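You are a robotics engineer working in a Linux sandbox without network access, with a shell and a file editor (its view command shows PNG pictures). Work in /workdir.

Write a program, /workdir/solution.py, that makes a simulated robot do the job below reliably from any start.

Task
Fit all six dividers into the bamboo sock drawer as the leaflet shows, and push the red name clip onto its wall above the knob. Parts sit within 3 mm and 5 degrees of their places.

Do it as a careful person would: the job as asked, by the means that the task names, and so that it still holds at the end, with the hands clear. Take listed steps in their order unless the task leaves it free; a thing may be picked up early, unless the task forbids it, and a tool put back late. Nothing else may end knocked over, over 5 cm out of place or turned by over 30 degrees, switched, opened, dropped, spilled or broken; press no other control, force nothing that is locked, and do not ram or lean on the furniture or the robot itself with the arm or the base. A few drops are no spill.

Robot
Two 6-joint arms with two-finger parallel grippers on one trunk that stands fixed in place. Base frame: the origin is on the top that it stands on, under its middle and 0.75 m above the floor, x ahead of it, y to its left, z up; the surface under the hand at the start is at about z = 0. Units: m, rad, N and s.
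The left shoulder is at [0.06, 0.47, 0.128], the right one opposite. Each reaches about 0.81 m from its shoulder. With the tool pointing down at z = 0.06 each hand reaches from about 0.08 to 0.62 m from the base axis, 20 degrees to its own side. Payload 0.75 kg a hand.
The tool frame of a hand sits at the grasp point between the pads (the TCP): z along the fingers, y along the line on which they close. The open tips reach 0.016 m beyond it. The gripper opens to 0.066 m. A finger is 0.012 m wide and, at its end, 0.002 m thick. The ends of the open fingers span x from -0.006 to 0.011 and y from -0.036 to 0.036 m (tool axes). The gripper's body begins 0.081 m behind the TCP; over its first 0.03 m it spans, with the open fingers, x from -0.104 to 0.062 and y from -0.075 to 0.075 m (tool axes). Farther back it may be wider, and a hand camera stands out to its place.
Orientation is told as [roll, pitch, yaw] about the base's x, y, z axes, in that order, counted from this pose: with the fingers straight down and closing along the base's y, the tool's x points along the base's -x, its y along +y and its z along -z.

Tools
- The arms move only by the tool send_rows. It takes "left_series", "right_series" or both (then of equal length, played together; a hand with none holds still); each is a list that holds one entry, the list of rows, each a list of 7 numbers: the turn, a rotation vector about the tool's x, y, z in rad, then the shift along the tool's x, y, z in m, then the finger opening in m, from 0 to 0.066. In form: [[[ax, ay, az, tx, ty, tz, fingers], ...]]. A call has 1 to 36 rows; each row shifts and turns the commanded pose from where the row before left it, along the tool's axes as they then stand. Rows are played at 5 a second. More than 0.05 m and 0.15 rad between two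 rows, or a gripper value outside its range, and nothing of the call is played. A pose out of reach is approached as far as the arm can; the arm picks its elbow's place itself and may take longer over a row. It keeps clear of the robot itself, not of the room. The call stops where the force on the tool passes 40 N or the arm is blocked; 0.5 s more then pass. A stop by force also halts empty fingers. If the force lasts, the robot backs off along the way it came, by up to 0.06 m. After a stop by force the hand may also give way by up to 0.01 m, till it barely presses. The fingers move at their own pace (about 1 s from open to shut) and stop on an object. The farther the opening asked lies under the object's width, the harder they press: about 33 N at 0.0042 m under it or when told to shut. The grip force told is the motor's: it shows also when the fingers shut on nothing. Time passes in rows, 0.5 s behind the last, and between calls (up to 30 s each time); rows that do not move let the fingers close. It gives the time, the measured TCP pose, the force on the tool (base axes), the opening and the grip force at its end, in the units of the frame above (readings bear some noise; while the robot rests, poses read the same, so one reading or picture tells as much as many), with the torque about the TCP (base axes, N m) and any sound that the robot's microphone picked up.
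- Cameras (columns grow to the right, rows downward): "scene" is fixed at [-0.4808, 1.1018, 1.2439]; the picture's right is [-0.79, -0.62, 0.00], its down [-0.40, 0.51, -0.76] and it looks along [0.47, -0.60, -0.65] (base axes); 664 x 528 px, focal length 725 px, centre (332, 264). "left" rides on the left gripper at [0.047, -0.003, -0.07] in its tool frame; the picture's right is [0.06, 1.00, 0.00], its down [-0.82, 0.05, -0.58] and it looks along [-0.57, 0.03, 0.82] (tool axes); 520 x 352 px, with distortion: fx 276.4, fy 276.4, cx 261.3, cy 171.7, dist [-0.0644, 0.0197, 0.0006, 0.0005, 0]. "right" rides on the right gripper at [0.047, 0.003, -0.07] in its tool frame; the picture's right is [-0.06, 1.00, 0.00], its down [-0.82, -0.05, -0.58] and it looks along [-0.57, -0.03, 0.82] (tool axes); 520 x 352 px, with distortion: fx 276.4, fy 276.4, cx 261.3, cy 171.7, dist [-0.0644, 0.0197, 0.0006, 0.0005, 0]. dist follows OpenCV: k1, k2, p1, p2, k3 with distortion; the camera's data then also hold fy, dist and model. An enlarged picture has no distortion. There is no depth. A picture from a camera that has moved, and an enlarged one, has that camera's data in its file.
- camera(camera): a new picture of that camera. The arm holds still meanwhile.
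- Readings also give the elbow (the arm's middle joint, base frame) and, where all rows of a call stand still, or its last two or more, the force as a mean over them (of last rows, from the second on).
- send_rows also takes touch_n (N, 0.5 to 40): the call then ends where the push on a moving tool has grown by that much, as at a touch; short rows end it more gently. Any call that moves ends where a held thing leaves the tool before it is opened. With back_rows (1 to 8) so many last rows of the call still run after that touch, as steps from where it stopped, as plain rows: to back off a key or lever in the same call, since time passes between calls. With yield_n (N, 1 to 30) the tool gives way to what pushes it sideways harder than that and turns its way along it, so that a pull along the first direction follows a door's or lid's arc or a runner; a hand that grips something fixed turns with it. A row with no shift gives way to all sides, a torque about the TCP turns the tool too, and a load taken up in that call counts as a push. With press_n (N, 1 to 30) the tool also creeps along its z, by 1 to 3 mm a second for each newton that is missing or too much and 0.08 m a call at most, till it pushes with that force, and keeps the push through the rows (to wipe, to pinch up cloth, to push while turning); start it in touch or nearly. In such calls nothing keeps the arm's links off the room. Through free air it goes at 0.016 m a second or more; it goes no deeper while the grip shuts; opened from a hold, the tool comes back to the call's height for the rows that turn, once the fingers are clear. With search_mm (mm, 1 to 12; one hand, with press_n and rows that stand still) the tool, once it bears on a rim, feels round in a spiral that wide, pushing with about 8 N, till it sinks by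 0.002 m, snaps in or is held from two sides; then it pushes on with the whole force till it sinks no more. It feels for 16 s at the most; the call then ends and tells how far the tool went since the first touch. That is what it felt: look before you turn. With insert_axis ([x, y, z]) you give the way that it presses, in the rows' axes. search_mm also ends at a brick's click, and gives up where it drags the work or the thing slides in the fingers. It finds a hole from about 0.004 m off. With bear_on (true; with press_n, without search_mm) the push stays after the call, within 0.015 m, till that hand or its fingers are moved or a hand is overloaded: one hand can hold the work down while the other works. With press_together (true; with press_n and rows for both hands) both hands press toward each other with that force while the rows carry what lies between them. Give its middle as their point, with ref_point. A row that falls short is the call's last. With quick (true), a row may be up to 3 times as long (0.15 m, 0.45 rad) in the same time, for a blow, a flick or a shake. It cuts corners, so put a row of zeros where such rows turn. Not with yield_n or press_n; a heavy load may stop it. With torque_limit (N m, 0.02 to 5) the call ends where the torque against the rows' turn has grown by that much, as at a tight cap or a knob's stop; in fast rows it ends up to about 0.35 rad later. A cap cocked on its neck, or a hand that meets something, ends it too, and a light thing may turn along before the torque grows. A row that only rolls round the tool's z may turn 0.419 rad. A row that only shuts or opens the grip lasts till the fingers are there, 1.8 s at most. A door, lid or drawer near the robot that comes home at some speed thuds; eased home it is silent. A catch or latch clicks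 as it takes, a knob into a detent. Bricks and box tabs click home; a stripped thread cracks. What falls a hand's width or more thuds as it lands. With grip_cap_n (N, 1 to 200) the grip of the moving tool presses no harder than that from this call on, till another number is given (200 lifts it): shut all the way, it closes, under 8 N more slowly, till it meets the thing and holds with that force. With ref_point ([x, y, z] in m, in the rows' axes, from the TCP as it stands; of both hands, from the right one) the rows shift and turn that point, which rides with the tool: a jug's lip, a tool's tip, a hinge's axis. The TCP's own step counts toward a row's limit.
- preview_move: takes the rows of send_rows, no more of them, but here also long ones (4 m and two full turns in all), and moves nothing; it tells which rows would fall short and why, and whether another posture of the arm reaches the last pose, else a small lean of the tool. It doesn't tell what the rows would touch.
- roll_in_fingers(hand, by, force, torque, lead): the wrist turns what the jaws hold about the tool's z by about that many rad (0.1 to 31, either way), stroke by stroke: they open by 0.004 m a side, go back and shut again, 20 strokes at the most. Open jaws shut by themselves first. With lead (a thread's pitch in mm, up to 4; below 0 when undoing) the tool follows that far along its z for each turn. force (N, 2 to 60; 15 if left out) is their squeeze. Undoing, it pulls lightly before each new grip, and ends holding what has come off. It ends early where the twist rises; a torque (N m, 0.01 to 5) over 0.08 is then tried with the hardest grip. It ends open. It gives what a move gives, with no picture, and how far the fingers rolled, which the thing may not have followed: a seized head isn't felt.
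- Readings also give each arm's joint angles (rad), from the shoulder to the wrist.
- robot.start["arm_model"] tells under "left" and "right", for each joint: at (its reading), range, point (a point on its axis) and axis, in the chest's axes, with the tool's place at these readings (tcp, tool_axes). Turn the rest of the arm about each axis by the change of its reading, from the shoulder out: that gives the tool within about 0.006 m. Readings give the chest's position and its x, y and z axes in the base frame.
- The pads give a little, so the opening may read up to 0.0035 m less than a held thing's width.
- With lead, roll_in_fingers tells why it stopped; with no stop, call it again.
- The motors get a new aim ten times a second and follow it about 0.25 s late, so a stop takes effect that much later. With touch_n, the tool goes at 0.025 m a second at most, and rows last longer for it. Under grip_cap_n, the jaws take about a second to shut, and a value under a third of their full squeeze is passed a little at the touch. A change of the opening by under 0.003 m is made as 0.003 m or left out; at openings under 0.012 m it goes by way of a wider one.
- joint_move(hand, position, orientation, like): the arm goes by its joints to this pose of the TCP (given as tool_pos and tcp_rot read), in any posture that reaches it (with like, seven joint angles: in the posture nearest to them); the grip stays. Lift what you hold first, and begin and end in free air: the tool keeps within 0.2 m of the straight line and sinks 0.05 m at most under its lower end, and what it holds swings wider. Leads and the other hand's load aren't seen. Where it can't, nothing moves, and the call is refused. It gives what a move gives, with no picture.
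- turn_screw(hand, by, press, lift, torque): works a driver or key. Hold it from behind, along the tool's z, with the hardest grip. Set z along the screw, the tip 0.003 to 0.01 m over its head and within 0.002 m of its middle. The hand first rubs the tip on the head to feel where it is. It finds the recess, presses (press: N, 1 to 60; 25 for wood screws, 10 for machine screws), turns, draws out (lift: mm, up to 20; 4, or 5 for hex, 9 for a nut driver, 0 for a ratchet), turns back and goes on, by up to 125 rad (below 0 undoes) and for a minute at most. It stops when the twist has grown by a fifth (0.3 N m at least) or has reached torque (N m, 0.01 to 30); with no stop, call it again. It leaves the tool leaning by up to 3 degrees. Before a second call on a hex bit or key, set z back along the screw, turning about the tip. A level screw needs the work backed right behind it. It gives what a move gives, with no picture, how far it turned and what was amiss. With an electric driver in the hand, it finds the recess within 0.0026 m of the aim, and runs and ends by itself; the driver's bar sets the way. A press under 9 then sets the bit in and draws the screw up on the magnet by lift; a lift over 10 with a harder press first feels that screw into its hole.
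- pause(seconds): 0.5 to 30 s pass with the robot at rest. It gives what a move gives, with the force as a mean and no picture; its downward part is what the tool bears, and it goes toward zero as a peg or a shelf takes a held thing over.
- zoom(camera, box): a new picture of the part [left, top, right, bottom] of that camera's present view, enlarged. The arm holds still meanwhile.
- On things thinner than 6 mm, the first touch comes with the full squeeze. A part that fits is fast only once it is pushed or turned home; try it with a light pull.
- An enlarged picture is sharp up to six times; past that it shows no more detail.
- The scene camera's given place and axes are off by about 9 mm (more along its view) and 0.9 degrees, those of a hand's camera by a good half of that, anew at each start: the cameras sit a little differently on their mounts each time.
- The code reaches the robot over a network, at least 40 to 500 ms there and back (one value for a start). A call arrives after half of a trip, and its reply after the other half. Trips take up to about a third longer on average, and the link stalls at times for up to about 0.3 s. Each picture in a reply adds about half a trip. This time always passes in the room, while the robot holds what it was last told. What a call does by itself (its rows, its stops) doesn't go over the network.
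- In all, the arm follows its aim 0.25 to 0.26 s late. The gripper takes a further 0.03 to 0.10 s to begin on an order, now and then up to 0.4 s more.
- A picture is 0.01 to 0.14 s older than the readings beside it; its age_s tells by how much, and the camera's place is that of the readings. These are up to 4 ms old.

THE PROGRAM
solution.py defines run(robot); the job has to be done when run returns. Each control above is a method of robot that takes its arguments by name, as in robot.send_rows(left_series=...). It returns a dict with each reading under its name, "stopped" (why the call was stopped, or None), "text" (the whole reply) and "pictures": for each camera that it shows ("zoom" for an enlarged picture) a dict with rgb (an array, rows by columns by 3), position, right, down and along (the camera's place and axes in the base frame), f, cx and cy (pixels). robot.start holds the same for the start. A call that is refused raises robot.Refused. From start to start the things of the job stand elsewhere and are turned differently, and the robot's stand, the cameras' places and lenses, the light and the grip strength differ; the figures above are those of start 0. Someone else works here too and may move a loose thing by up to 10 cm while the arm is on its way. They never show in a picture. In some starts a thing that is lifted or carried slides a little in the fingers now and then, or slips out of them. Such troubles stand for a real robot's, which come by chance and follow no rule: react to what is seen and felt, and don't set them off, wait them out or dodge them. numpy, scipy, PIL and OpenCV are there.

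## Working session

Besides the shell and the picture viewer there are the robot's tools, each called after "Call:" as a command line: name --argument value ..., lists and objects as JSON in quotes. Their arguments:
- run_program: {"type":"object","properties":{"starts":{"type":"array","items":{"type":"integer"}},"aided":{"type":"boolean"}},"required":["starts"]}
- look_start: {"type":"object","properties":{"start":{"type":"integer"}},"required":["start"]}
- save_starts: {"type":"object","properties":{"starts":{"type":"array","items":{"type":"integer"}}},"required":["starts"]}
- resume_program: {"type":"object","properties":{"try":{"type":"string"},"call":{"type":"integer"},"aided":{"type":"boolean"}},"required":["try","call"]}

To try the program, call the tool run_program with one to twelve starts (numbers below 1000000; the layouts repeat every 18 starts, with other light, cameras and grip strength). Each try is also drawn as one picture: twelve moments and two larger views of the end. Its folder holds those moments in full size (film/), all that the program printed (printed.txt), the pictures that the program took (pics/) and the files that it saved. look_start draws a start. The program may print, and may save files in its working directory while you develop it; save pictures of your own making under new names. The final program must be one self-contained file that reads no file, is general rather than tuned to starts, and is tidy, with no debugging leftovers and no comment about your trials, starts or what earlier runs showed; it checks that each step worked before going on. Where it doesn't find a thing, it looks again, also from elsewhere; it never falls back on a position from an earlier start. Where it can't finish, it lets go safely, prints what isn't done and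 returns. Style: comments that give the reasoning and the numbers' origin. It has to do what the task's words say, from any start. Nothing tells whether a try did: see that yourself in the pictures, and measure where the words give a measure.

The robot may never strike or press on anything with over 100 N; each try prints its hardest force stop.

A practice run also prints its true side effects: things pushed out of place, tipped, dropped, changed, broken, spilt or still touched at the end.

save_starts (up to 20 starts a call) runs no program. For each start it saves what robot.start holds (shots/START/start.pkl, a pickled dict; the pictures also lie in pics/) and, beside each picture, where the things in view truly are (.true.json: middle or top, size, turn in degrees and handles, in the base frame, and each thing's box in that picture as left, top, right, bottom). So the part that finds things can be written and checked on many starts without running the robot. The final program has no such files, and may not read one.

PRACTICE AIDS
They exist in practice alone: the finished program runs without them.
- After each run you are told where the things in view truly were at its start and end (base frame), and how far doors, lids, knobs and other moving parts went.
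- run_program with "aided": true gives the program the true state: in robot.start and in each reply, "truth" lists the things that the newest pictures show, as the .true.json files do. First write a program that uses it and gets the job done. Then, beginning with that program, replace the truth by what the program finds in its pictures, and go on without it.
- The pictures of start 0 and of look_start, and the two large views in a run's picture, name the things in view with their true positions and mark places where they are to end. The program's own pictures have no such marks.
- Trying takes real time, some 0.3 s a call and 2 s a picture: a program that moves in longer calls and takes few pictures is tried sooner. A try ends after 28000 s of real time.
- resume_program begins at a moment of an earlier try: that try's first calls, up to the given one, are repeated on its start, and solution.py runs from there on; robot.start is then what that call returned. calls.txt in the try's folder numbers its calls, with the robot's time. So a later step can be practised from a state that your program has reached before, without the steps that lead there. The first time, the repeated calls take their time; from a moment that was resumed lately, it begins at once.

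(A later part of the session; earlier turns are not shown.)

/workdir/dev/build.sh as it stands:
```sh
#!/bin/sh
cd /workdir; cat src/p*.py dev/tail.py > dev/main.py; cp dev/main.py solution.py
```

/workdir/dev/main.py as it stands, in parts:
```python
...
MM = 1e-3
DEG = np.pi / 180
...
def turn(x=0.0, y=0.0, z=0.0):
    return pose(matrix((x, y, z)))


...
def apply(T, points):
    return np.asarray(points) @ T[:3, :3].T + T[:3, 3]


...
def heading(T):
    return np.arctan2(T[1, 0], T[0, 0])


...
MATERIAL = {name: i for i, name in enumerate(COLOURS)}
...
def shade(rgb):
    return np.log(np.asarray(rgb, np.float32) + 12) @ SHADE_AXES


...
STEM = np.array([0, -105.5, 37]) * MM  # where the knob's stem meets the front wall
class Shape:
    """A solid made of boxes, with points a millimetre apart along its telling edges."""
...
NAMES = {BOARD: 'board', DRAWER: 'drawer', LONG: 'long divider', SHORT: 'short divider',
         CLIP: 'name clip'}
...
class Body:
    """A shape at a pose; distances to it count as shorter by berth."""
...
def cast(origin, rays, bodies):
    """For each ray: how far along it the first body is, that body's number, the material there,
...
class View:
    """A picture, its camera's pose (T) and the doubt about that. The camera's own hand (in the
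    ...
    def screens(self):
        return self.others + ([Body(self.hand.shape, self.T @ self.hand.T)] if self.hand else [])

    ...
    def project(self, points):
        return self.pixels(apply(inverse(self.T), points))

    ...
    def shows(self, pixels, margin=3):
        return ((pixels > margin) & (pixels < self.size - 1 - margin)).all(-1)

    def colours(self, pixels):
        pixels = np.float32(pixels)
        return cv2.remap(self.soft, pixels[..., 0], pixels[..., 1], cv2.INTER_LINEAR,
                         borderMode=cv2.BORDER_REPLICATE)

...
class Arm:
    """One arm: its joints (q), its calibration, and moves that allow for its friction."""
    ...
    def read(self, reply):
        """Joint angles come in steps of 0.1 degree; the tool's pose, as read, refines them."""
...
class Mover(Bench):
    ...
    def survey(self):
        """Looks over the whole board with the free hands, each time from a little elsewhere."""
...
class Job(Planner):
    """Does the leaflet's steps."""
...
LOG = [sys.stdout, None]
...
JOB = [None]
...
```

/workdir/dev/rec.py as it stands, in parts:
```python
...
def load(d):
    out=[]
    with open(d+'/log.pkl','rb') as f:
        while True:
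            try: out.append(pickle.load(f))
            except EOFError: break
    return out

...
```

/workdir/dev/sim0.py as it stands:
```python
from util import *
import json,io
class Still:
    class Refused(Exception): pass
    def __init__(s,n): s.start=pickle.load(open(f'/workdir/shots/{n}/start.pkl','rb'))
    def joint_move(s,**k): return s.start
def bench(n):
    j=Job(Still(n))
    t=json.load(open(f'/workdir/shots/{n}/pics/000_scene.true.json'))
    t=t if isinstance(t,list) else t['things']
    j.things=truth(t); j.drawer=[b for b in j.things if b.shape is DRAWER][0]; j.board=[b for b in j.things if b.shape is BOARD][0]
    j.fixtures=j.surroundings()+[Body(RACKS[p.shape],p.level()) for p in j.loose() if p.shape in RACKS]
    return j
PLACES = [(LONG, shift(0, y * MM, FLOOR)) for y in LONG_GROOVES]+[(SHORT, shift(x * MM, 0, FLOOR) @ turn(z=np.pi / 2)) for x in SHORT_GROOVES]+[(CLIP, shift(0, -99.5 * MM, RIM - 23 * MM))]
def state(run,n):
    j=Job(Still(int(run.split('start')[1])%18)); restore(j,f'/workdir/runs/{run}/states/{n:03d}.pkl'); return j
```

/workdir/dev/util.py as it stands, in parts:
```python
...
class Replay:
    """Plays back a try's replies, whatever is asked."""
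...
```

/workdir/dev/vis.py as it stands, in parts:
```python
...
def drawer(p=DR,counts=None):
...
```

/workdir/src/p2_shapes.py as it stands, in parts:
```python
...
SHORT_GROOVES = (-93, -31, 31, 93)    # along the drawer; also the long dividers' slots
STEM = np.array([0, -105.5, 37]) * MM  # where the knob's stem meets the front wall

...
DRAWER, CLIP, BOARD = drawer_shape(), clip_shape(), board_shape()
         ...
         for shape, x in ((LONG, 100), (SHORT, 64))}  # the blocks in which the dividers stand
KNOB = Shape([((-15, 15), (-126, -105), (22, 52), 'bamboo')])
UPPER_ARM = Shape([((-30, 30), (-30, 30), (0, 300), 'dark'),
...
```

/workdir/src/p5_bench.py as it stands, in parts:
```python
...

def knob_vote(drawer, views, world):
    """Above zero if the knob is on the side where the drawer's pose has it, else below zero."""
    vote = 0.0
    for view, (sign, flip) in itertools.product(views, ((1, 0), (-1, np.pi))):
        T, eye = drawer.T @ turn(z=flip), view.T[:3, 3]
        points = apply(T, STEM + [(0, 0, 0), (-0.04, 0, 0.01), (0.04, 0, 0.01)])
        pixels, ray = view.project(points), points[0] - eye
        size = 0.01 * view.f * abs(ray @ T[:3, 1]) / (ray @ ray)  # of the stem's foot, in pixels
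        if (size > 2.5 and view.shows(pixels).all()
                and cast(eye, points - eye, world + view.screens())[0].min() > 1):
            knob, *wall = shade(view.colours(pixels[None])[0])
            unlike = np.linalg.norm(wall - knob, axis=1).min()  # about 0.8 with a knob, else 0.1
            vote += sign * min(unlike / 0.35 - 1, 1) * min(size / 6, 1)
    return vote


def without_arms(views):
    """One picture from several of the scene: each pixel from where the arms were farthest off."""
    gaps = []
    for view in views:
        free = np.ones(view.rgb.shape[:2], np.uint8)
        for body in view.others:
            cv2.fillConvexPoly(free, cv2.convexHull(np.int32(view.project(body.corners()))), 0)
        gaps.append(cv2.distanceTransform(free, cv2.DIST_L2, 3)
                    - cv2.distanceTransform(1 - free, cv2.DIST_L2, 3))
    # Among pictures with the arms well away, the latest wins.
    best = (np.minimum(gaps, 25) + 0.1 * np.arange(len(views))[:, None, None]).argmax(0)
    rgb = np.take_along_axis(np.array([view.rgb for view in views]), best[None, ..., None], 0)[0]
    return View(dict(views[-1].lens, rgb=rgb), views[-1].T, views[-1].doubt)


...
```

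```bash
cd /workdir && cat > dev/t23.py <<'E'
# crops round the true knob place and the opposite place in many views
from sim0 import *
import glob,os,io
main.LOG[0]=io.StringIO()
def survey_views(run):
    R=Replay(run); j=main.JOB[0]=Job(R); Arm.take_up=lambda s:None; got=[]
    main.show=lambda b,v:got.append(v)
    j.survey(); return j,got[0]
if __name__=='__main__':
  for run in sys.argv[1:]:
    j,V=survey_views(run)
    n=int(run.split('start')[1])%18
    t=json.load(open(f'/workdir/shots/{n}/pics/000_scene.true.json')); t=t if isinstance(t,list) else t['things']
    yaw=[x for x in t if x['name']=='bamboo sock drawer'][0]['yaw']
    F=j.drawer.T@turn(z=np.pi*(np.cos(heading(j.drawer.T)-yaw*DEG)<0))
    pickle.dump((F,[(dict(v.lens),v.T,[(b.shape.low,b.shape.high,b.T) for b in v.screens()]) for v in V],[(NAMES[b.shape],b.T) for b in j.things]),open(f'/tmp/sv_{run}.pkl','wb'))
E
cd dev; for r in ../runs/014_* ../runs/015_*; do echo $(basename $r); done | xargs -P 7 -n 1 python3 t23.py; ls /tmp/sv_*; nproc
```

```text
/tmp/sv_014_start18.pkl
/tmp/sv_014_start21.pkl
/tmp/sv_014_start22.pkl
/tmp/sv_014_start27.pkl
/tmp/sv_014_start28.pkl
/tmp/sv_014_start33.pkl
/tmp/sv_015_start15.pkl
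/tmp/sv_015_start19.pkl
/tmp/sv_015_start20.pkl
/tmp/sv_015_start23.pkl
/tmp/sv_015_start24.pkl
/tmp/sv_015_start25.pkl
/tmp/sv_015_start26.pkl
/tmp/sv_015_start29.pkl
2
```

```bash
cd /workdir/dev && cat > t24.py <<'E'
from sim0 import *
def load(run):
    F,VV,TT=pickle.load(open(f'/tmp/sv_{run}.pkl','rb'))
    inv={v:k for k,v in NAMES.items()}; W=[Body(inv[n],T) for n,T in TT]; V=[]
    for lens,T,sc in VV:
        V.append(View(lens,T,None,[Body(Shape([(*zip(l/MM,h/MM),'dark') for l,h in zip(lo,hi)]),P) for lo,hi,P in sc]))
    return F,V,W
if __name__=='__main__':
  rows=[]
  for run in sys.argv[1:]:
    F,V,W=load(run)
    for flip in (0,np.pi):
        T=F@turn(z=flip); c=[]
        for v in V:
            p=apply(T,[STEM+(0,-0.012,0)]); px=v.project(p); eye=v.T[:3,3]
            if v.shows(px,5).all() and (p[0]-eye)@v.T[:3,2]>0 and cast(eye,apply(T,[STEM+(0,-.018,.01)])-eye,W+v.screens())[0].min()>1:
                r=0.045*v.f/((p[0]-eye)@v.T[:3,2]); k=60/r
                M=np.array([[k,0,60-k*px[0,0]],[0,k,60-k*px[0,1]]]); im=cv2.warpAffine(v.rgb,M,(120,120),flags=cv2.INTER_CUBIC)
                s=v.project(apply(T,[STEM]))[0]; cv2.circle(im,tuple(np.int32(M@np.r_[s,1])),1,(0,0,255),-1)
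                c.append((-r,im))
        c=[im for _,im in sorted(c,key=lambda x:x[0])][:5]; c+=[np.zeros((120,120,3),np.uint8)]*(5-len(c))
        rows.append(np.hstack(c+[np.full((120,10,3),255,np.uint8)]))
  cv2.imwrite('/tmp/v.png',np.vstack([np.hstack(rows[i:i+2]) for i in range(0,len(rows),2)])[...,::-1])
E
python3 t24.py 014_start18 014_start21 014_start22 014_start27 014_start28 015_start19 015_start20 015_start23 015_start24 015_start25
```

```text
(no output)
```

View /tmp/v.png

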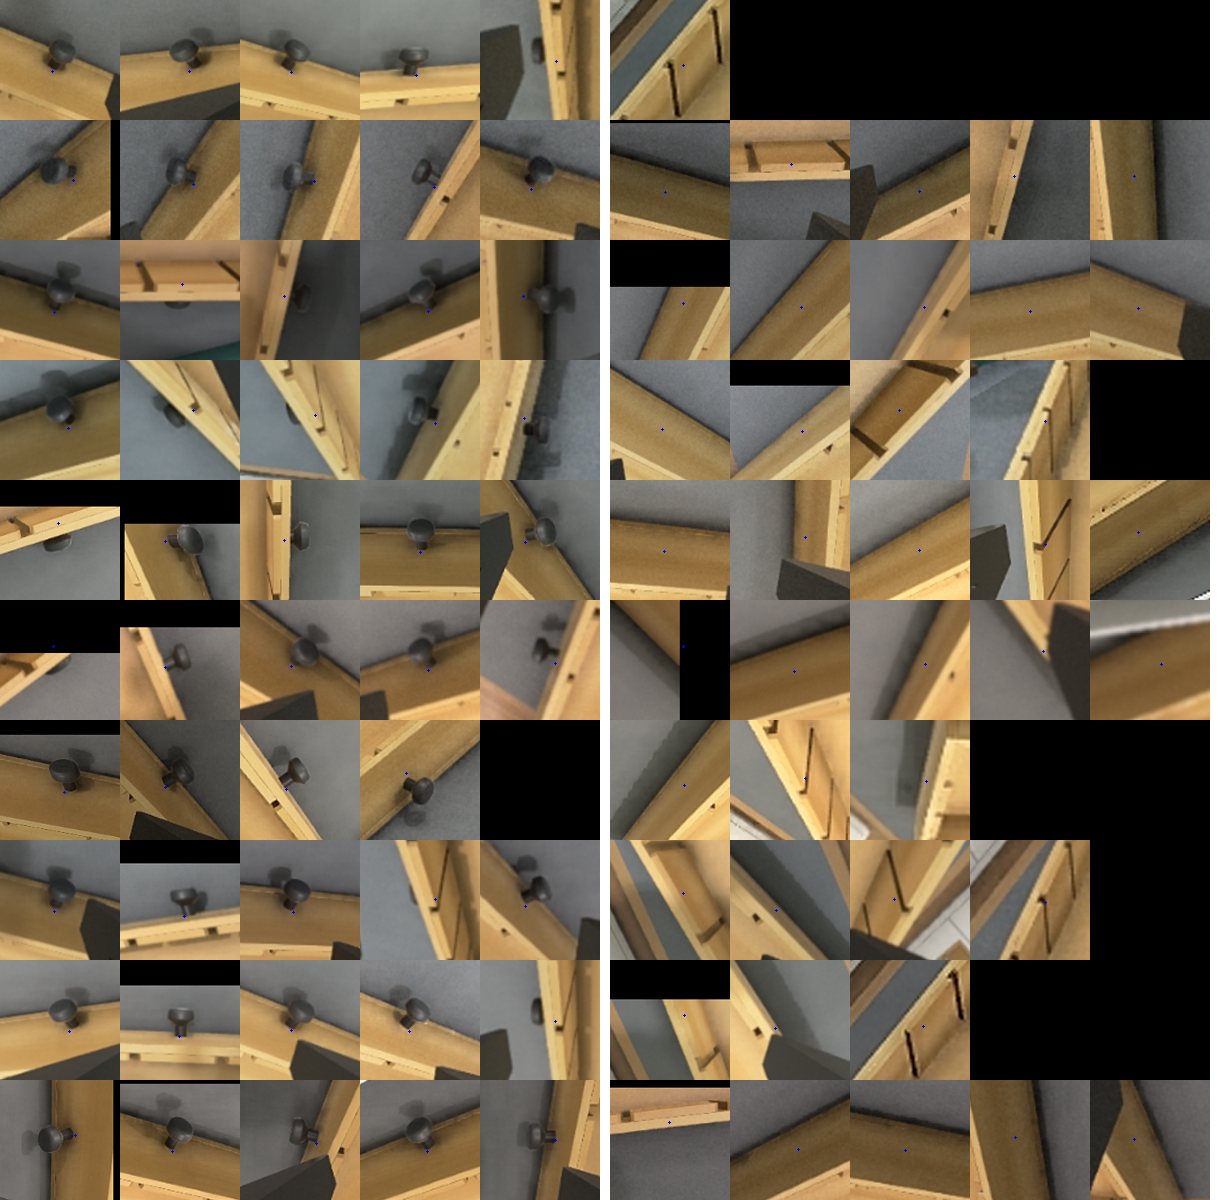

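```bash
cd /workdir/dev && cat > t25.py <<'E'
from t24 import *
import glob
ys=np.arange(-132,-104,1.); zs=np.arange(14,52,1.)
P=np.array([(0,y,z) for z in zs for y in ys])*MM
num=np.zeros(len(P)); den=np.zeros(len(P))
for f in sorted(glob.glob('/tmp/sv_*')):
    F,V,W=load(f[8:-4]); pts=apply(F,P)
    for v in V:
        eye=v.T[:3,3]; px=v.project(pts)
        d,met,mat,side=cast(eye,pts-eye,W+v.screens())
        ok=v.shows(px)&(d>1)&(mat==MATERIAL['bamboo'])&((pts-eye)@v.T[:3,2]>0)
        ref=apply(F,[(-.04,-.105,.045),(.04,-.105,.045)]); rp=v.project(ref)
        if not v.shows(rp).all() or cast(eye,ref-eye,W+v.screens())[0].min()<.99: continue
        wall=shade(v.colours(rp[None])[0]); c=shade(v.colours(px[None])[0])
        un=np.linalg.norm(c[:,None]-wall,axis=2).min(1)
        num+=ok*(un>.35); den+=ok
print('   ',*[f'{-y:.0f}'[1:] for y in ys])
for z,r,d in list(zip(zs,(num/np.maximum(den,1)).reshape(len(zs),-1),den.reshape(len(zs),-1)))[::-1]: print(int(z),'',*[f'{min(int(x*100),99):2d}' if n>1 else ' .' for x,n in zip(r,d)])
E
python3 t25.py
```

```text
    32 31 30 29 28 27 26 25 24 23 22 21 20 19 18 17 16 15 14 13 12 11 10 09 08 07 06 05
51  41 37 37 41 40 38 41 38 34 32 30 25 21 17 14 11  9  8  8  6  4  3  3  1  1  0  0  .
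50  47 41 41 41 44 38 40 41 37 33 32 30 23 17 15 16 13 13  8  6  6  3  3  1  1  0  0  .
49  47 47 45 41 41 44 40 45 40 36 32 33 27 23 17 19 11 17  8  8  6  3  5  1  1  0  0  .
48  45 52 54 54 45 48 42 46 48 43 41 37 36 28 25 17 19 13 12  8  6  3  5  3  1  0  0  .
47  47 52 52 54 54 54 48 44 48 43 42 38 38 34 30 31 21 18 14 10  8  6  5  3  1  0  0  .
46  52 45 52 54 54 54 56 50 50 48 43 44 38 36 31 32 30 23 21 12  8  8  5  5  1  1  0  .
45  70 61 57 56 58 58 58 56 59 54 46 42 42 38 34 33 30 30 26 14 12  8  7  5  1  1  0  .
44  81 82 80 73 69 66 62 64 61 58 58 48 47 44 39 35 31 30 31 18 14 10  9  5  3  1  0  .
43  93 88 88 80 78 79 79 70 72 70 64 56 47 47 44 36 37 35 32 30 20 12  7  7  3  1  0  .
42  93 93 88 88 91 86 95 91 92 84 83 65 54 47 47 39 40 38 37 35 24 18 11  9  5  1  0  .
41  92 93 93 94 95 95 95 95 95 96 92 90 84 61 52 47 43 46 38 40 28 22 17  9  7  5  0  .
40  92 92 93 94 94 95 95 95 95 96 96 96 93 88 69 52 47 48 45 44 32 28 22 15  9  5  0  .
39  91 92 92 93 94 94 95 95 95 95 96 96 96 93 91 83 52 52 52 48 48 32 28 20 12  8  1  .
38  91 91 92 93 93 94 99 99 99 99 99 99 99 93 94 91 84 66 57 55 55 51 40 33 20 10  3  .
37  90 91 92 92 99 99 99 99 99 99 99 99 99 99 96 94 88 79 75 71 64 57 55 46 37 21  5  .
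36  90 91 91 99 99 99 99 99 99 99 99 99 99 99 96 97 97 92 82 78 80 73 71 65 50 37 13  .
35  90 90 91 99 99 99 99 99 99 99 99 99 99 99 99 99 97 97 97 88 88 85 81 78 74 60 36  .
34  87 90 99 99 99 99 99 99 99 99 99 99 99 99 99 99 99 99 97 97 97 95 91 92 84 81 68  .
33  87 87 99 99 99 99 99 99 99 99 99 99 99 99 99 99 99 99 99 99 97 97 97 94 94 90 84  .
32  85 85 99 99 99 99 99 99 99 99 99 99 99 99 99 99 99 99 99 99 99 99 99 99 98 92 89  .
31  80 85 99 99 99 99 99 99 99 99 99 99 99 99 99 99 99 99 99 99 99 99 99 99 99 99 93  .
30  75 99 99 99 99 99 99 99 99 99 99 99 99 99 99 99 99 99 99 99 99 99 99 99 99 99 94  .
29  99 99 99 99 99 99 99 99 99 99 99 99 99 99 99 99 99 99 99 99 99 99 99 99 99 99 99  .
28  99 99 99 99 99 99 99 99 99 99 99 99 99 99 99 99 99 99 99 99 99 99 99 99 99 99 99  .
27  99 99 99 99 99 99 99 99 99 99 99 99 99 99 99 99 99 99 99 99 99 99 99 99 99 99 99  .
26  99 99 99 99 99 99 99 99 99 99 99 99 99 99 99 99 99 99 99 99 99 99 99 99 99 99 99  .
25  99 99 99 99 99 99 99 99 99 99 99 99 99 99 99 99 99 99 99 99 99 99 99 99 99 99 98  .
24  99 99 99 99 99 99 99 99 99 99 99 99 99 99 99 99 99 99 99 99 99 99 99 99 99 99 96  .
23  99 99 99 99 99 99 99 99 99 99 99 99 99 99 99 99 99 99 99 99 99 99 99 99 99 96 96  .
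22  99 99 99 99 99 99 99 99 99 99 99 99 99 99 99 99 99 99 99 99 99 99 99 99 97 96 96  .
21  99 99 99 99 99 99 99 99 99 99 99 99 99 99 99 99 99 99 99 99 99 99 99 99 95 96 89  .
20  99 99 99 99 99 99 99 99 99 99 99 99 99 99 99 99 99 99 99 99 99 99 99 99 95 96 87  .
19  99 99 99 99 99 99 99 99 99 99 99 99 99 99 99 99 99 99 99 99 99 99 99 99 95 92 85  .
18   . 99 99 99 99 99 99 99 99 99 99 99 99 99 99 99 99 99 99 99 99 99 99 99 99 91 85  .
17   .  .  . 99 99 99 99 99 99 99 99 99 99 99 99 99 99 99 99 99 99 99 99 97 97 93 83  .
16   .  .  .  .  . 99 99 99 99 99 99 99 99 99 99 99 99 99 99 99 99 99 99 97 97 91 83  .
15   .  .  .  .  .  .  . 99 99 99 99 99 99 99 99 99 99 99 99 99 99 99 99 96 94 91 84  .
14   .  .  .  .  .  .  .  .  . 99 99 99 99 99 99 99 99 99 99 99 99 99 99 99 99 91 86  .
```

```bash
cd /workdir && python3 - <<'E'
import re
p='src/p2_shapes.py'; s=open(p).read()
s=s.replace("STEM = np.array([0, -105.5, 37]) * MM  # where the knob's stem meets the front wall","STEM = np.array([0, -107, 30]) * MM   # inside the knob's stem, just off the front wall")
s=s.replace("KNOB = Shape([((-15, 15), (-126, -105), (22, 52), 'bamboo')])","KNOB = Shape([((-15, 15), (-126, -105), (15, 45), 'dark')])")
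open(p,'w').write(s)
p='src/p5_bench.py'; s=open(p).read()
a=s.index('def knob_vote'); b=s.index('def without_arms')
s=s[:a]+'''def knob_vote(drawer, views, world):
    """Above zero if the knob is on the side where the drawer's pose has it, else below zero.

    Each view of a long wall has a vote: is the spot of the dark stem unlike the wall beside it?
    """
    vote = 0.0
    for view, (sign, flip) in itertools.product(views, ((1, 0), (-1, np.pi))):
        T, eye = drawer.T @ turn(z=flip), view.T[:3, 3]
        points = apply(T, STEM + [(0, 0, 0), (-0.035, 0, 0), (0.035, 0, 0)])
        pixels, ray = view.project(points), points[0] - eye
        size = 0.01 * view.f * (ray @ T[:3, 1]) / (ray @ ray)  # of the stem's foot, in pixels
        if (size > 2 and ray @ view.T[:3, 2] > 0 and view.shows(pixels).all()
                and cast(eye, points - eye, world + view.screens())[0].min() > 1):
            knob, *wall = shade(view.colours(pixels[None])[0])
            unlike = np.linalg.norm(wall - knob, axis=1).min()  # about 0.8 with a knob, else 0.1
            vote += sign * min(unlike / 0.3 - 1, 1) * min(size / 6, 1)
    return vote


'''+s[b:]
open(p,'w').write(s)
E
sh dev/build.sh; cd dev; cat > t26.py <<'E'
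from t24 import *
import glob
for f in sorted(glob.glob('/tmp/sv_*')):
    F,V,W=load(f[8:-4]); d=Body(DRAWER,F)
    vs=[knob_vote(d,[v],W) for v in V]
    print(f[8:-4],round(sum(vs),1),[round(float(x),2) for x in vs if x])
E
python3 t26.py
```

```text
014_start18 2.2 [0.96, 0.71, 0.58]
014_start21 6.4 [0.77, 0.5, 0.45, 0.77, 0.64, 0.8, 0.67, 0.94, 0.86]
014_start22 5.7 [0.72, 0.42, 0.63, 0.9, 0.72, 0.83, 0.91, 0.59]
014_start27 2.6 [0.32, 0.91, 0.4, 0.93]
014_start28 5.1 [0.55, 0.47, 0.98, 0.73, 0.8, 0.72, 0.89]
014_start33 1.9 [0.41, 0.82, 0.68]
015_start15 1.9 [0.45, 0.8, 0.7]
015_start19 4.2 [0.89, 0.76, 1.0, 0.59, 0.97]
015_start20 2.6 [0.63, 0.54, 0.98, 0.42]
015_start23 0.7 [0.73]
015_start24 1.3 [0.83, 0.49]
015_start25 6.2 [0.38, 0.62, 0.71, 0.79, 0.4, 0.71, 0.86, 0.81, 0.88]
015_start26 4.6 [0.44, 0.71, 0.73, 0.74, 0.97, 0.97]
015_start29 4.3 [0.51, 0.87, 0.74, 0.45, 0.33, 0.91, 0.52]
```

```bash
cd /workdir && sed -n "336,412p" runs/015_start15/log.txt | grep -v "bias\|  drawer" | cut -c1-160; grep -H "moved\|TROUBLE" runs/01[45]*/log.txt | grep -v "start20\|start18" | cut -c1-150
```

```text
[382|165] == name clip left takes [x3 z27 dir [-34   0 -93] cl y c-] fit 
[382|166] travel left 1 [361.7 400.6  92.3]
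[385|166] look [0.96] [0.0, 0.96]
[391|166] at grip [ 0.2 -0.2 -0.6 10.2 -6.7 -5.1]
[392|166] width 0.0
[392|166] TROUBLE the grip missed it
[402|166] travel right 1 [ 332.6 -374.5  201. ]
[403|166] travel left 1 [223.3  54.5 189. ]
[408|166] travel right 1 [ 325.2 -201.9  178.7]
[409|166] travel left 1 [448.6 188.8 235.5]
[413|166] travel left 1 [372.8 417.2 291.9]
[414|166] travel right 1 [ 224.5 -192.7  151.2]
[418|167] travel left 1 [489.7 299.3 220.4]
[420|167] travel right 1 [252.3 -23.9 197.4]
[424|167] travel left 1 [350.  338.  226.9]
[425|167] travel right 1 [ 296.1 -128.4  238.8]
[429|167] travel left 1 [217.7 302.8 170.2]
[430|167] travel right 1 [462.8 -99.4 196.8]
[434|172] look [0.82, 0.0] [0.88, 0.48, 0.82, 0.86, 0.82, 0.85, 0.91, 0.71, 0.9, 0.76, 0.84, 0.85, 0.82, 0.76, 0.8]
[434|196] stock [0.82, 0.97, 0.87, 0.83, 0.84, 0.81, 0.76, 0.82, 0.0]
[434|197] add name clip 0.71 [354.4 340.7  22.2] [   0.     0.  -155.5]
[434|197] knob 6.16
[434|198] == name clip left takes [x-3 z27 dir [ 34   0 -93] cl y c+] fit 
[434|199] travel left 3 [376.2 350.6  92.9]
[437|199] look [0.74] [0.0, 0.76]
[442|199] at grip [-0.2  0.7 -0.3 -0.3  1.4 -3. ]
[443|199] width 16.8
[444|199] == name clip left has [x-4 z27 dir [ 34   0 -93] cl y c+] fit 
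[444|199] travel left 3 [545.4 143.6 132.9]
[445|199] travel right 1 [478.4  58.8 223. ]
[449|200] look [0.84, 0.86] [0.82, 0.84, 0.88]
[449|201] ends [-1.1  0.5 57.6 -1.1  0.2 58. ] grip [-0.6 -0.2  1.6 -0.5  1.1 -1. ]
[458|202] look [0.81, 0.74] [0.82, 0.81, 0.82]
[458|206] ends [ 0.2 -0.5 29.8  0.2 -0.7 29.8] grip [-0.6 -0.2  1.7  0.7  2.8 -2.1]
[468|207] look [0.81, 0.77] [0.83, 0.81, 0.81]
[468|207] ends [-1.8  0.2 15.  -1.8  0.1 14.9] grip [-0.7 -0.3  1.7  3.4  3.7  0.9]
[481|208] look [0.82, 0.73] [0.86, 0.82, 0.76]
[481|212] ends [ 0.3 -0.2  5.8  0.3 -0.3  5.7] grip [-0.8 -0.2  1.8  2.6  4.4  0.9]
[485|213] look [0.8, 0.76] [0.82, 0.79, 0.79]
[485|213] ends [-0.5  0.4  0.2 -0.5  0.2  0.5] grip [-0.7 -0.4  1.8  8.   7.9  4.3]
[490|215] look [0.81, 0.72] [0.82, 0.78, 0.8]
[490|218] ends [-4.2  1.2  0.5 -4.3  0.2  0.9] grip [ 0.2 -0.5  2.   7.  47.   0.8]
[496|219] look [0.78, 0.86] [0.84, 0.79, 0.83]
[496|219] ends [-4.1  0.4 -0.1 -4.1 -0.1  0. ] grip [ 0.2 -0.5  2.   7.  47.   0.8]
[496|219] == name clip left takes [x-3 z27 dir [ 34   0 -93] cl y c+] fit 
[496|220] travel left 1 [543.9 166.6 141.2]
[499|220] look [0.82] [0.85, 0.78]
[505|220] at grip [ 0.   0.6  0.1  1.5 -2.5  2.7]
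[506|220] width 17.0
[507|221] == name clip left has [x-3 z28 dir [ 34   0 -93] cl y c+] fit 
runs/014_start21/log.txt:[201|56] TROUBLE it does not sit in its place
runs/014_start21/log.txt:[453|118] TROUBLE it does not sit in its place
runs/014_start22/log.txt:[158|45] TROUBLE it slipped out of the right hand
runs/014_start22/log.txt:[465|134] TROUBLE it does not sit in its place
runs/014_start33/log.txt:[82|35] TROUBLE it does not sit in its place
runs/015_start15/log.txt:[392|166] TROUBLE the grip missed it
runs/015_start25/log.txt:[339|103] TROUBLE the name clip is not where it should be
runs/015_start26/log.txt:[301|178] TROUBLE the grip missed it
runs/015_start29/log.txt:[322|112] TROUBLE the name clip is not where it should be
```

```bash
cd /workdir && n=$(grep -n "== name clip" runs/015_start20/log.txt | head -1 | cut -d: -f1); sed -n "$n,+70p" runs/015_start20/log.txt | grep -v "bias\|  drawer\|travel" | cut -c1-200; echo; n=$(grep -n "== short" runs/015_start23/log.txt | sed -n 8p | cut -d: -f1); sed -n "$n,+150p" runs/015_start23/log.txt | grep "==\|ends\|look\|rival" | cut -c1-130
```

```text
[396|205] == name clip left takes [x-3 z27 dir [ 34   0 -93] cl y c+] fit 
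[399|205] look [0.51] [0.4, 1.0]
[399|206] TROUBLE the name clip is not where it should be
[438|214] look [0.85, 0.78] [0.85, 0.99, 0.85, 0.89, 0.81, 0.94, 0.94, 0.83, 0.92, 0.83, 0.85, 0.85, 0.9, 0.84, 0.87]
[438|214] stock [0.85, 0.98, 0.89, 0.87, 0.85, 0.8, 0.89, 0.89, 0.78]
[438|214] knob 12.69
[438|215] == name clip left takes [x-3 z27 dir [ 34   0 -93] cl y c+] fit 
[441|215] look [0.5] [0.4, 1.0]
[441|216] TROUBLE the name clip is not where it should be
[480|224] look [0.85, 0.78] [0.86, 1.0, 0.86, 0.89, 0.83, 0.95, 0.83, 0.79, 0.94, 0.82, 0.83, 0.85, 0.88, 0.84, 0.86]
[480|224] stock [0.85, 0.98, 0.9, 0.88, 0.85, 0.82, 0.87, 0.89, 0.78]
[480|224] knob 12.33
[480|226] == name clip left takes [x-3 z27 dir [ 34   0 -93] cl y c+] fit 
[483|226] look [0.5] [0.4, 1.0]
[483|227] TROUBLE the name clip is not where it should be
[522|235] look [0.84, 0.78] [0.85, 0.98, 0.86, 0.89, 0.82, 0.94, 0.87, 0.8, 0.93, 0.82, 0.8, 0.84, 0.89, 0.82, 0.86]
[522|235] stock [0.84, 0.98, 0.89, 0.88, 0.84, 0.82, 0.86, 0.88, 0.78]
[522|235] knob 12.91
[522|237] == name clip left takes [x-3 z27 dir [ 34   0 -93] cl y c+] fit 
[525|237] look [0.5] [0.4, 1.0]
[525|238] TROUBLE the name clip is not where it should be

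[293|106] == short divider left has [x-1 z52 dir [  0   0 -99] cl y c-] fit 
[299|109] look [0.81, 0.31] [0.72, 0.8, 0.75]
[299|110]    rival 0.86 13.88
[299|115] ends [ 1.1  0.6 79.2  1.1 -0.2 78.6] grip [-1.4  0.1  6.4 -1.5  1.6 -1.5]
[307|117] look [0.83, 0.85] [0.85, 0.8, 0.87]
[307|117] ends [-0.5 -0.7 69.5 -0.5 -0.3 68.9] grip [-1.3  0.1  6.3 -1.4  3.1 -2.8]
[323|119] look [0.83, 0.82] [0.85, 0.77, 0.87]
[323|119] ends [-0.3 -0.7 55.5 -0.3 -0.5 55.4] grip [-1.3  0.1  6.2 -1.5  3.8 -4.3]
[327|121] look [0.78, 0.79] [0.81, 0.65, 0.85]
[327|121] ends [-0.7  0.3  0.3 -0.7 -0.3  0.3] grip [ 0.2  0.1  6.2 -2.1  2.  -3.7]
[330|123] look [0.79, 0.75] [0.81, 0.66, 0.86]
[330|124] ends [-0.8  0.1  0.9 -0.8 -0.4  0.9] grip [ 0.4  0.1  6.1 -1.8  0.3 -4.1]
[336|125] look [0.79, 0.85] [0.81, 0.77, 0.86]
[336|126] ends [-0.6 -0.   0.2 -0.6 -0.4  0.2] grip [ 0.4  0.1  6.1 -1.8  0.3 -4.1]
[336|127] == short divider right takes [x65 z55 dir [-49   0 -86] cl y c-] fit 
[339|127] look [0.9] [0.94, 0.89]
[346|127] == short divider right has [x65 z56 dir [-50   0 -86] cl y c-] fit 
[353|129] look [0.76, 0.95] [0.88, 0.94, 0.69]
[353|129] ends [-1.4 -0.6 87.4 -1.4 -1.2 89.2] grip [ 4.3  0.2  1.5 -4.9 -4.5  0.5]
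[359|131] look [0.76, 0.87] [0.84, 0.9, 0.67]
[359|131] ends [ 0.4 -2.  59.6  0.4 -0.9 60.9] grip [ 6.3  0.3  3.  -6.  -4.1  0.5]
[367|132] look [0.75, 0.89] [0.8, 0.92, 0.66]
[367|132] ends [ 0.7 -0.5 60.6  0.6 -0.6 62.9] grip [ 6.3  0.3  3.2 -5.6 -5.9 -0.2]
[371|133] look [0.78, 0.86] [0.83, 0.91, 0.65]
[371|133] ends [ 0.8 -0.1 44.7  0.7  0.  46.3] grip [ 4.9  0.2  2.8 -5.  -6.1 -1.4]
[375|134] look [0.75, 0.92] [0.83, 0.89, 0.59]
[375|135] ends [-1.3 -0.8  0.5 -1.3 -1.2  0.8] grip [ 4.1  0.2  1.7 -5.2 -6.7 -1.1]
[378|136] look [0.75, 0.92] [0.82, 0.89, 0.59]
[378|136] ends [-1.1 -0.8  0.4 -1.1 -1.2  0.8] grip [ 3.9  0.2  1.5 -5.4 -6.4 -1.1]
[384|137] look [0.73, 0.92] [0.81, 0.9, 0.59]
[384|139]    rival 0.77 2.37
[384|140]    rival 0.79 0.9
[384|141] ends [-4.9 -0.9  2.3 -4.9 -0.9  2.2] grip [ 3.9  0.2  1.5 -5.4 -6.4 -1.1]
[384|142] == short divider left takes [x2 z52 dir [-17   0 -98] cl y c-] fit 
[389|143] look [0.88] [0.83, 0.83]
[395|144] == short divider left has [x2 z53 dir [-17   0 -98] cl y c-] fit 
[400|146] look [0.85, 0.9] [0.87, 0.81, 0.88]
[400|146] ends [ 5.4  1.7 83.4  5.4  0.9 83.3] grip [-3.7 -0.  -1.6  3.1  3.2 -3. ]
[408|148] look [0.85, 0.82] [0.86, 0.81, 0.87]
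[408|148] ends [ 0.5 -0.2 65.   0.4 -1.8 67.6] grip [-4.  -0.4 -1.7  2.  -7.8  4.8]
[414|150] look [0.85, 0.74] [0.85, 0.78, 0.84]
[414|153]    rival 0.87 3.82
[414|157] ends [-0.4 -0.6 64.2 -0.4  1.3 62.8] grip [-3.6 -0.1 -1.3  3.4  3.7 -1.6]
[422|158] look [0.85, 0.87] [0.87, 0.79, 0.89]
[422|159] ends [ 0.3 -0.7 66.7  0.3 -0.2 66.4] grip [-3.5  0.  -1.2  2.   4.3 -3.8]
[427|160] look [0.84, 0.77] [0.83, 0.78, 0.85]
[427|161] ends [ 1.4 -0.1 51.3  1.4 -0.4 52. ] grip [-3.9 -0.2 -1.3  4.7  4.2 -1.8]
[431|162] look [0.78, 0.71] [0.81, 0.69, 0.77]
[431|167]    rival 0.84 2.05
[431|169] ends [-1.1  0.1  0.1 -1.1  0.2  0.2] grip [-4.3 -0.2 -1.6  5.8  2.5 -1.8]
[434|171] look [0.77, 0.81] [0.8, 0.7, 0.78]
[434|171] ends [-0.7  0.1  0.1 -0.7 -0.3  0.3] grip [-4.  -0.2 -1.4  4.9  2.6 -1.2]
[440|173] look [0.81, 0.89] [0.82, 0.82, 0.83]
[440|174] ends [-0.6  2.7  0.1 -0.6  2.3 -0. ] grip [-4.  -0.2 -1.4  4.9  2.6 -1.2]
[440|175] == short divider left takes [x2 z52 dir [-17   0 -98] cl y c-] fit 
[443|176] look [0.86] [0.82, 0.79]
[453|176] == short divider left has [x1 z52 dir [-17   0 -98] cl y c-] fit 
[458|178] look [0.85, 0.9] [0.87, 0.83, 0.89]
[458|179] ends [ 0.1  2.7 84.9  0.1  2.7 84.7] grip [ 0.2 -0.1 -0.4  3.6  2.1 -2.8]
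[467|180] look [0.85, 0.89] [0.87, 0.8, 0.9]
```

View /workdir/runs/015_start20/looks/399.jpg

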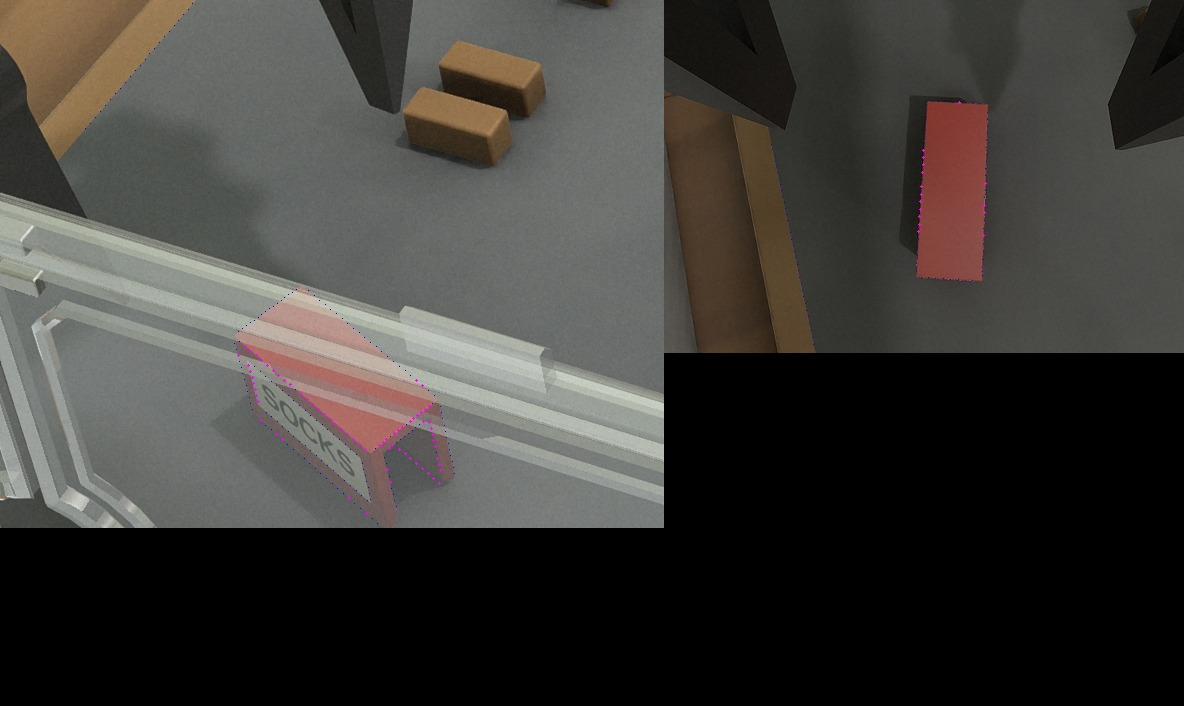

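```bash
cd /workdir && grep -B8 "== short divider left takes \[x2 z52\|== short divider right takes" runs/015_start23/log.txt | grep "ends\|  drawer" | tail -32 | cut -c1-100; awk -F'[][|]' '$2>=427 && $2<=440' runs/015_start23/log.txt | cut -c1-150
```

```text
[585|228]   drawer [419.2 160.6   8.5] -80.56
[585|228] ends [-0.7  4.4  0.2 -0.7  4.5  0.1] grip [ 0.2 -0.2 -0.2  5.5  4.  -3.2]
[630|260] ends [-0.4 -0.4  1.3 -0.4 -0.7  1.7] grip [-1.1 -0.2  9.1  3.7 13.4 -0.7]
[636|262]   drawer [419.2 160.5   8.5] -80.56
[636|262] ends [-0.6  3.6  0.1 -0.6  3.8  0.1] grip [-1.1 -0.2  9.1  3.7 13.4 -0.7]
[676|281] ends [-0.9  0.3  1.  -0.9  0.3  1.4] grip [ 0.  -0.3 -0.3  6.4  2.3 -1.7]
[682|283]   drawer [419.3 160.1   8.5] -80.54
[682|283] ends [-1.   3.6  0.1 -1.   3.7  0. ] grip [ 0.  -0.3 -0.3  6.4  2.3 -1.7]
[728|311] ends [-0.2  0.3  0.3 -0.2  0.3  0.7] grip [-1.6 -0.1  7.8  3.8 -3.6 -3.2]
[734|313]   drawer [419.4 159.9   8.5] -80.53
[734|313] ends [-0.6  4.   0.1 -0.6  4.   0.1] grip [-1.6 -0.1  7.8  3.8 -3.6 -3.2]
[771|332] ends [-0.3  0.5  0.8 -0.3  0.6  1.1] grip [-0.3 -0.2 -0.6  4.   3.1 -1.3]
[777|334]   drawer [419.4 160.    8.5] -80.54
[777|334] ends [-0.3  4.1  0.1 -0.3  4.2  0.1] grip [-0.3 -0.2 -0.6  4.   3.1 -1.3]
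[809|346] ends [0.3 0.3 0.3 0.3 0.7 0.9] grip [ 1.  -0.3 -0.4  4.   5.5 -0. ]
[815|348]   drawer [419.5 159.8   8.5] -80.52
[815|348] ends [0.2 3.4 0.1 0.2 3.6 0.1] grip [ 1.  -0.3 -0.4  4.   5.5 -0. ]
[849|361] ends [0.1 0.5 0.2 0.1 0.3 0.3] grip [ 1.9 -0.3  0.   7.   4.  -2.6]
[855|362]   drawer [419.5 159.6   8.5] -80.52
[855|363] ends [-0.   3.9  0.1 -0.   3.9  0.1] grip [ 1.9 -0.3  0.   7.   4.  -2.6]
[891|375] ends [ 0.   0.2  0.1  0.  -0.4  0.2] grip [ 1.2 -0.2 -0.2  3.7  5.5 -0.6]
[897|377]   drawer [419.5 159.6   8.5] -80.51
[897|377] ends [-0.1  3.7  0.1 -0.1  3.1  0. ] grip [ 1.2 -0.2 -0.2  3.7  5.5 -0.6]
[990|408] ends [ 2.1  0.1  0.4  2.1 -0.7  0.6] grip [-5.  -0.4 13.2  7.9 16.1 -0.3]
[996|410]   drawer [419.5 159.5   8.5] -80.51
[996|410] ends [0.3 4.2 0.1 0.3 3.7 0.1] grip [-5.  -0.4 13.2  7.9 16.1 -0.3]
[1050|433] ends [-0.2  0.2  1.3 -0.2 -0.2  1.3] grip [-1.5 -1.1 14.9 21.4  6.4 -1. ]
[1056|435]   drawer [419.6 159.4   8.5] -80.5
[1056|435] ends [-0.2  4.6  0.1 -0.2  4.3  0.2] grip [-1.5 -1.1 14.9 21.4  6.4 -1. ]
[1107|448] ends [-0.3  0.4  0.6 -0.3  0.   1.1] grip [ 0.8 -0.2 -0.4  4.9 -0.9 -1.4]
[1113|450]   drawer [419.6 159.3   8.5] -80.51
[1113|450] ends [-0.4  4.2  0.1 -0.4  4.   0.2] grip [ 0.8 -0.2 -0.4  4.9 -0.9 -1.4]
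[427|160] look [0.84, 0.77] [0.83, 0.78, 0.85]
[427|160]   drawer [419.1 160.8   8.5] -80.56
[427|161]   bias left [-0.2  0.2 -0.  -0.1 -4.2 -1.1]
[427|161]   bias right [-0.6  0.2 -0.6  1.2 -4.   3.7]
[427|161] ends [ 1.4 -0.1 51.3  1.4 -0.4 52. ] grip [-3.9 -0.2 -1.3  4.7  4.2 -1.8]
[431|162] look [0.78, 0.71] [0.81, 0.69, 0.77]
[431|167]    rival 0.84 2.05
[431|169]   drawer [419.2 160.8   8.5] -80.57
[431|169]   bias left [ 0.3  0.3 -0.2  2.6 -3.1 -1.3]
[431|169]   bias right [-0.9 -0.3 -0.6  3.9 -3.3  1.3]
[431|169] ends [-1.1  0.1  0.1 -1.1  0.2  0.2] grip [-4.3 -0.2 -1.6  5.8  2.5 -1.8]
[434|171] look [0.77, 0.81] [0.8, 0.7, 0.78]
[434|171]   drawer [419.2 160.7   8.5] -80.57
[434|171]   bias left [-0.5  0.3 -0.1  3.4 -2.7 -2.7]
[434|171]   bias right [-0.9 -0.6 -0.7  5.1 -3.3  0.9]
[434|171] ends [-0.7  0.1  0.1 -0.7 -0.3  0.3] grip [-4.  -0.2 -1.4  4.9  2.6 -1.2]
[440|173] look [0.81, 0.89] [0.82, 0.82, 0.83]
[440|173]   drawer [419.1 160.7   8.5] -80.55
[440|174]   bias left [-0.2 -0.  -0.5  2.5 -2.9 -0.9]
[440|174]   bias right [-0.5 -0.1 -0.1  1.  -4.   3.6]
[440|174] ends [-0.6  2.7  0.1 -0.6  2.3 -0. ] grip [-4.  -0.2 -1.4  4.9  2.6 -1.2]
[440|175] == short divider left takes [x2 z52 dir [-17   0 -98] cl y c-] fit 
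[440|175] travel left 1 [422.7  68.6 131.4]
```

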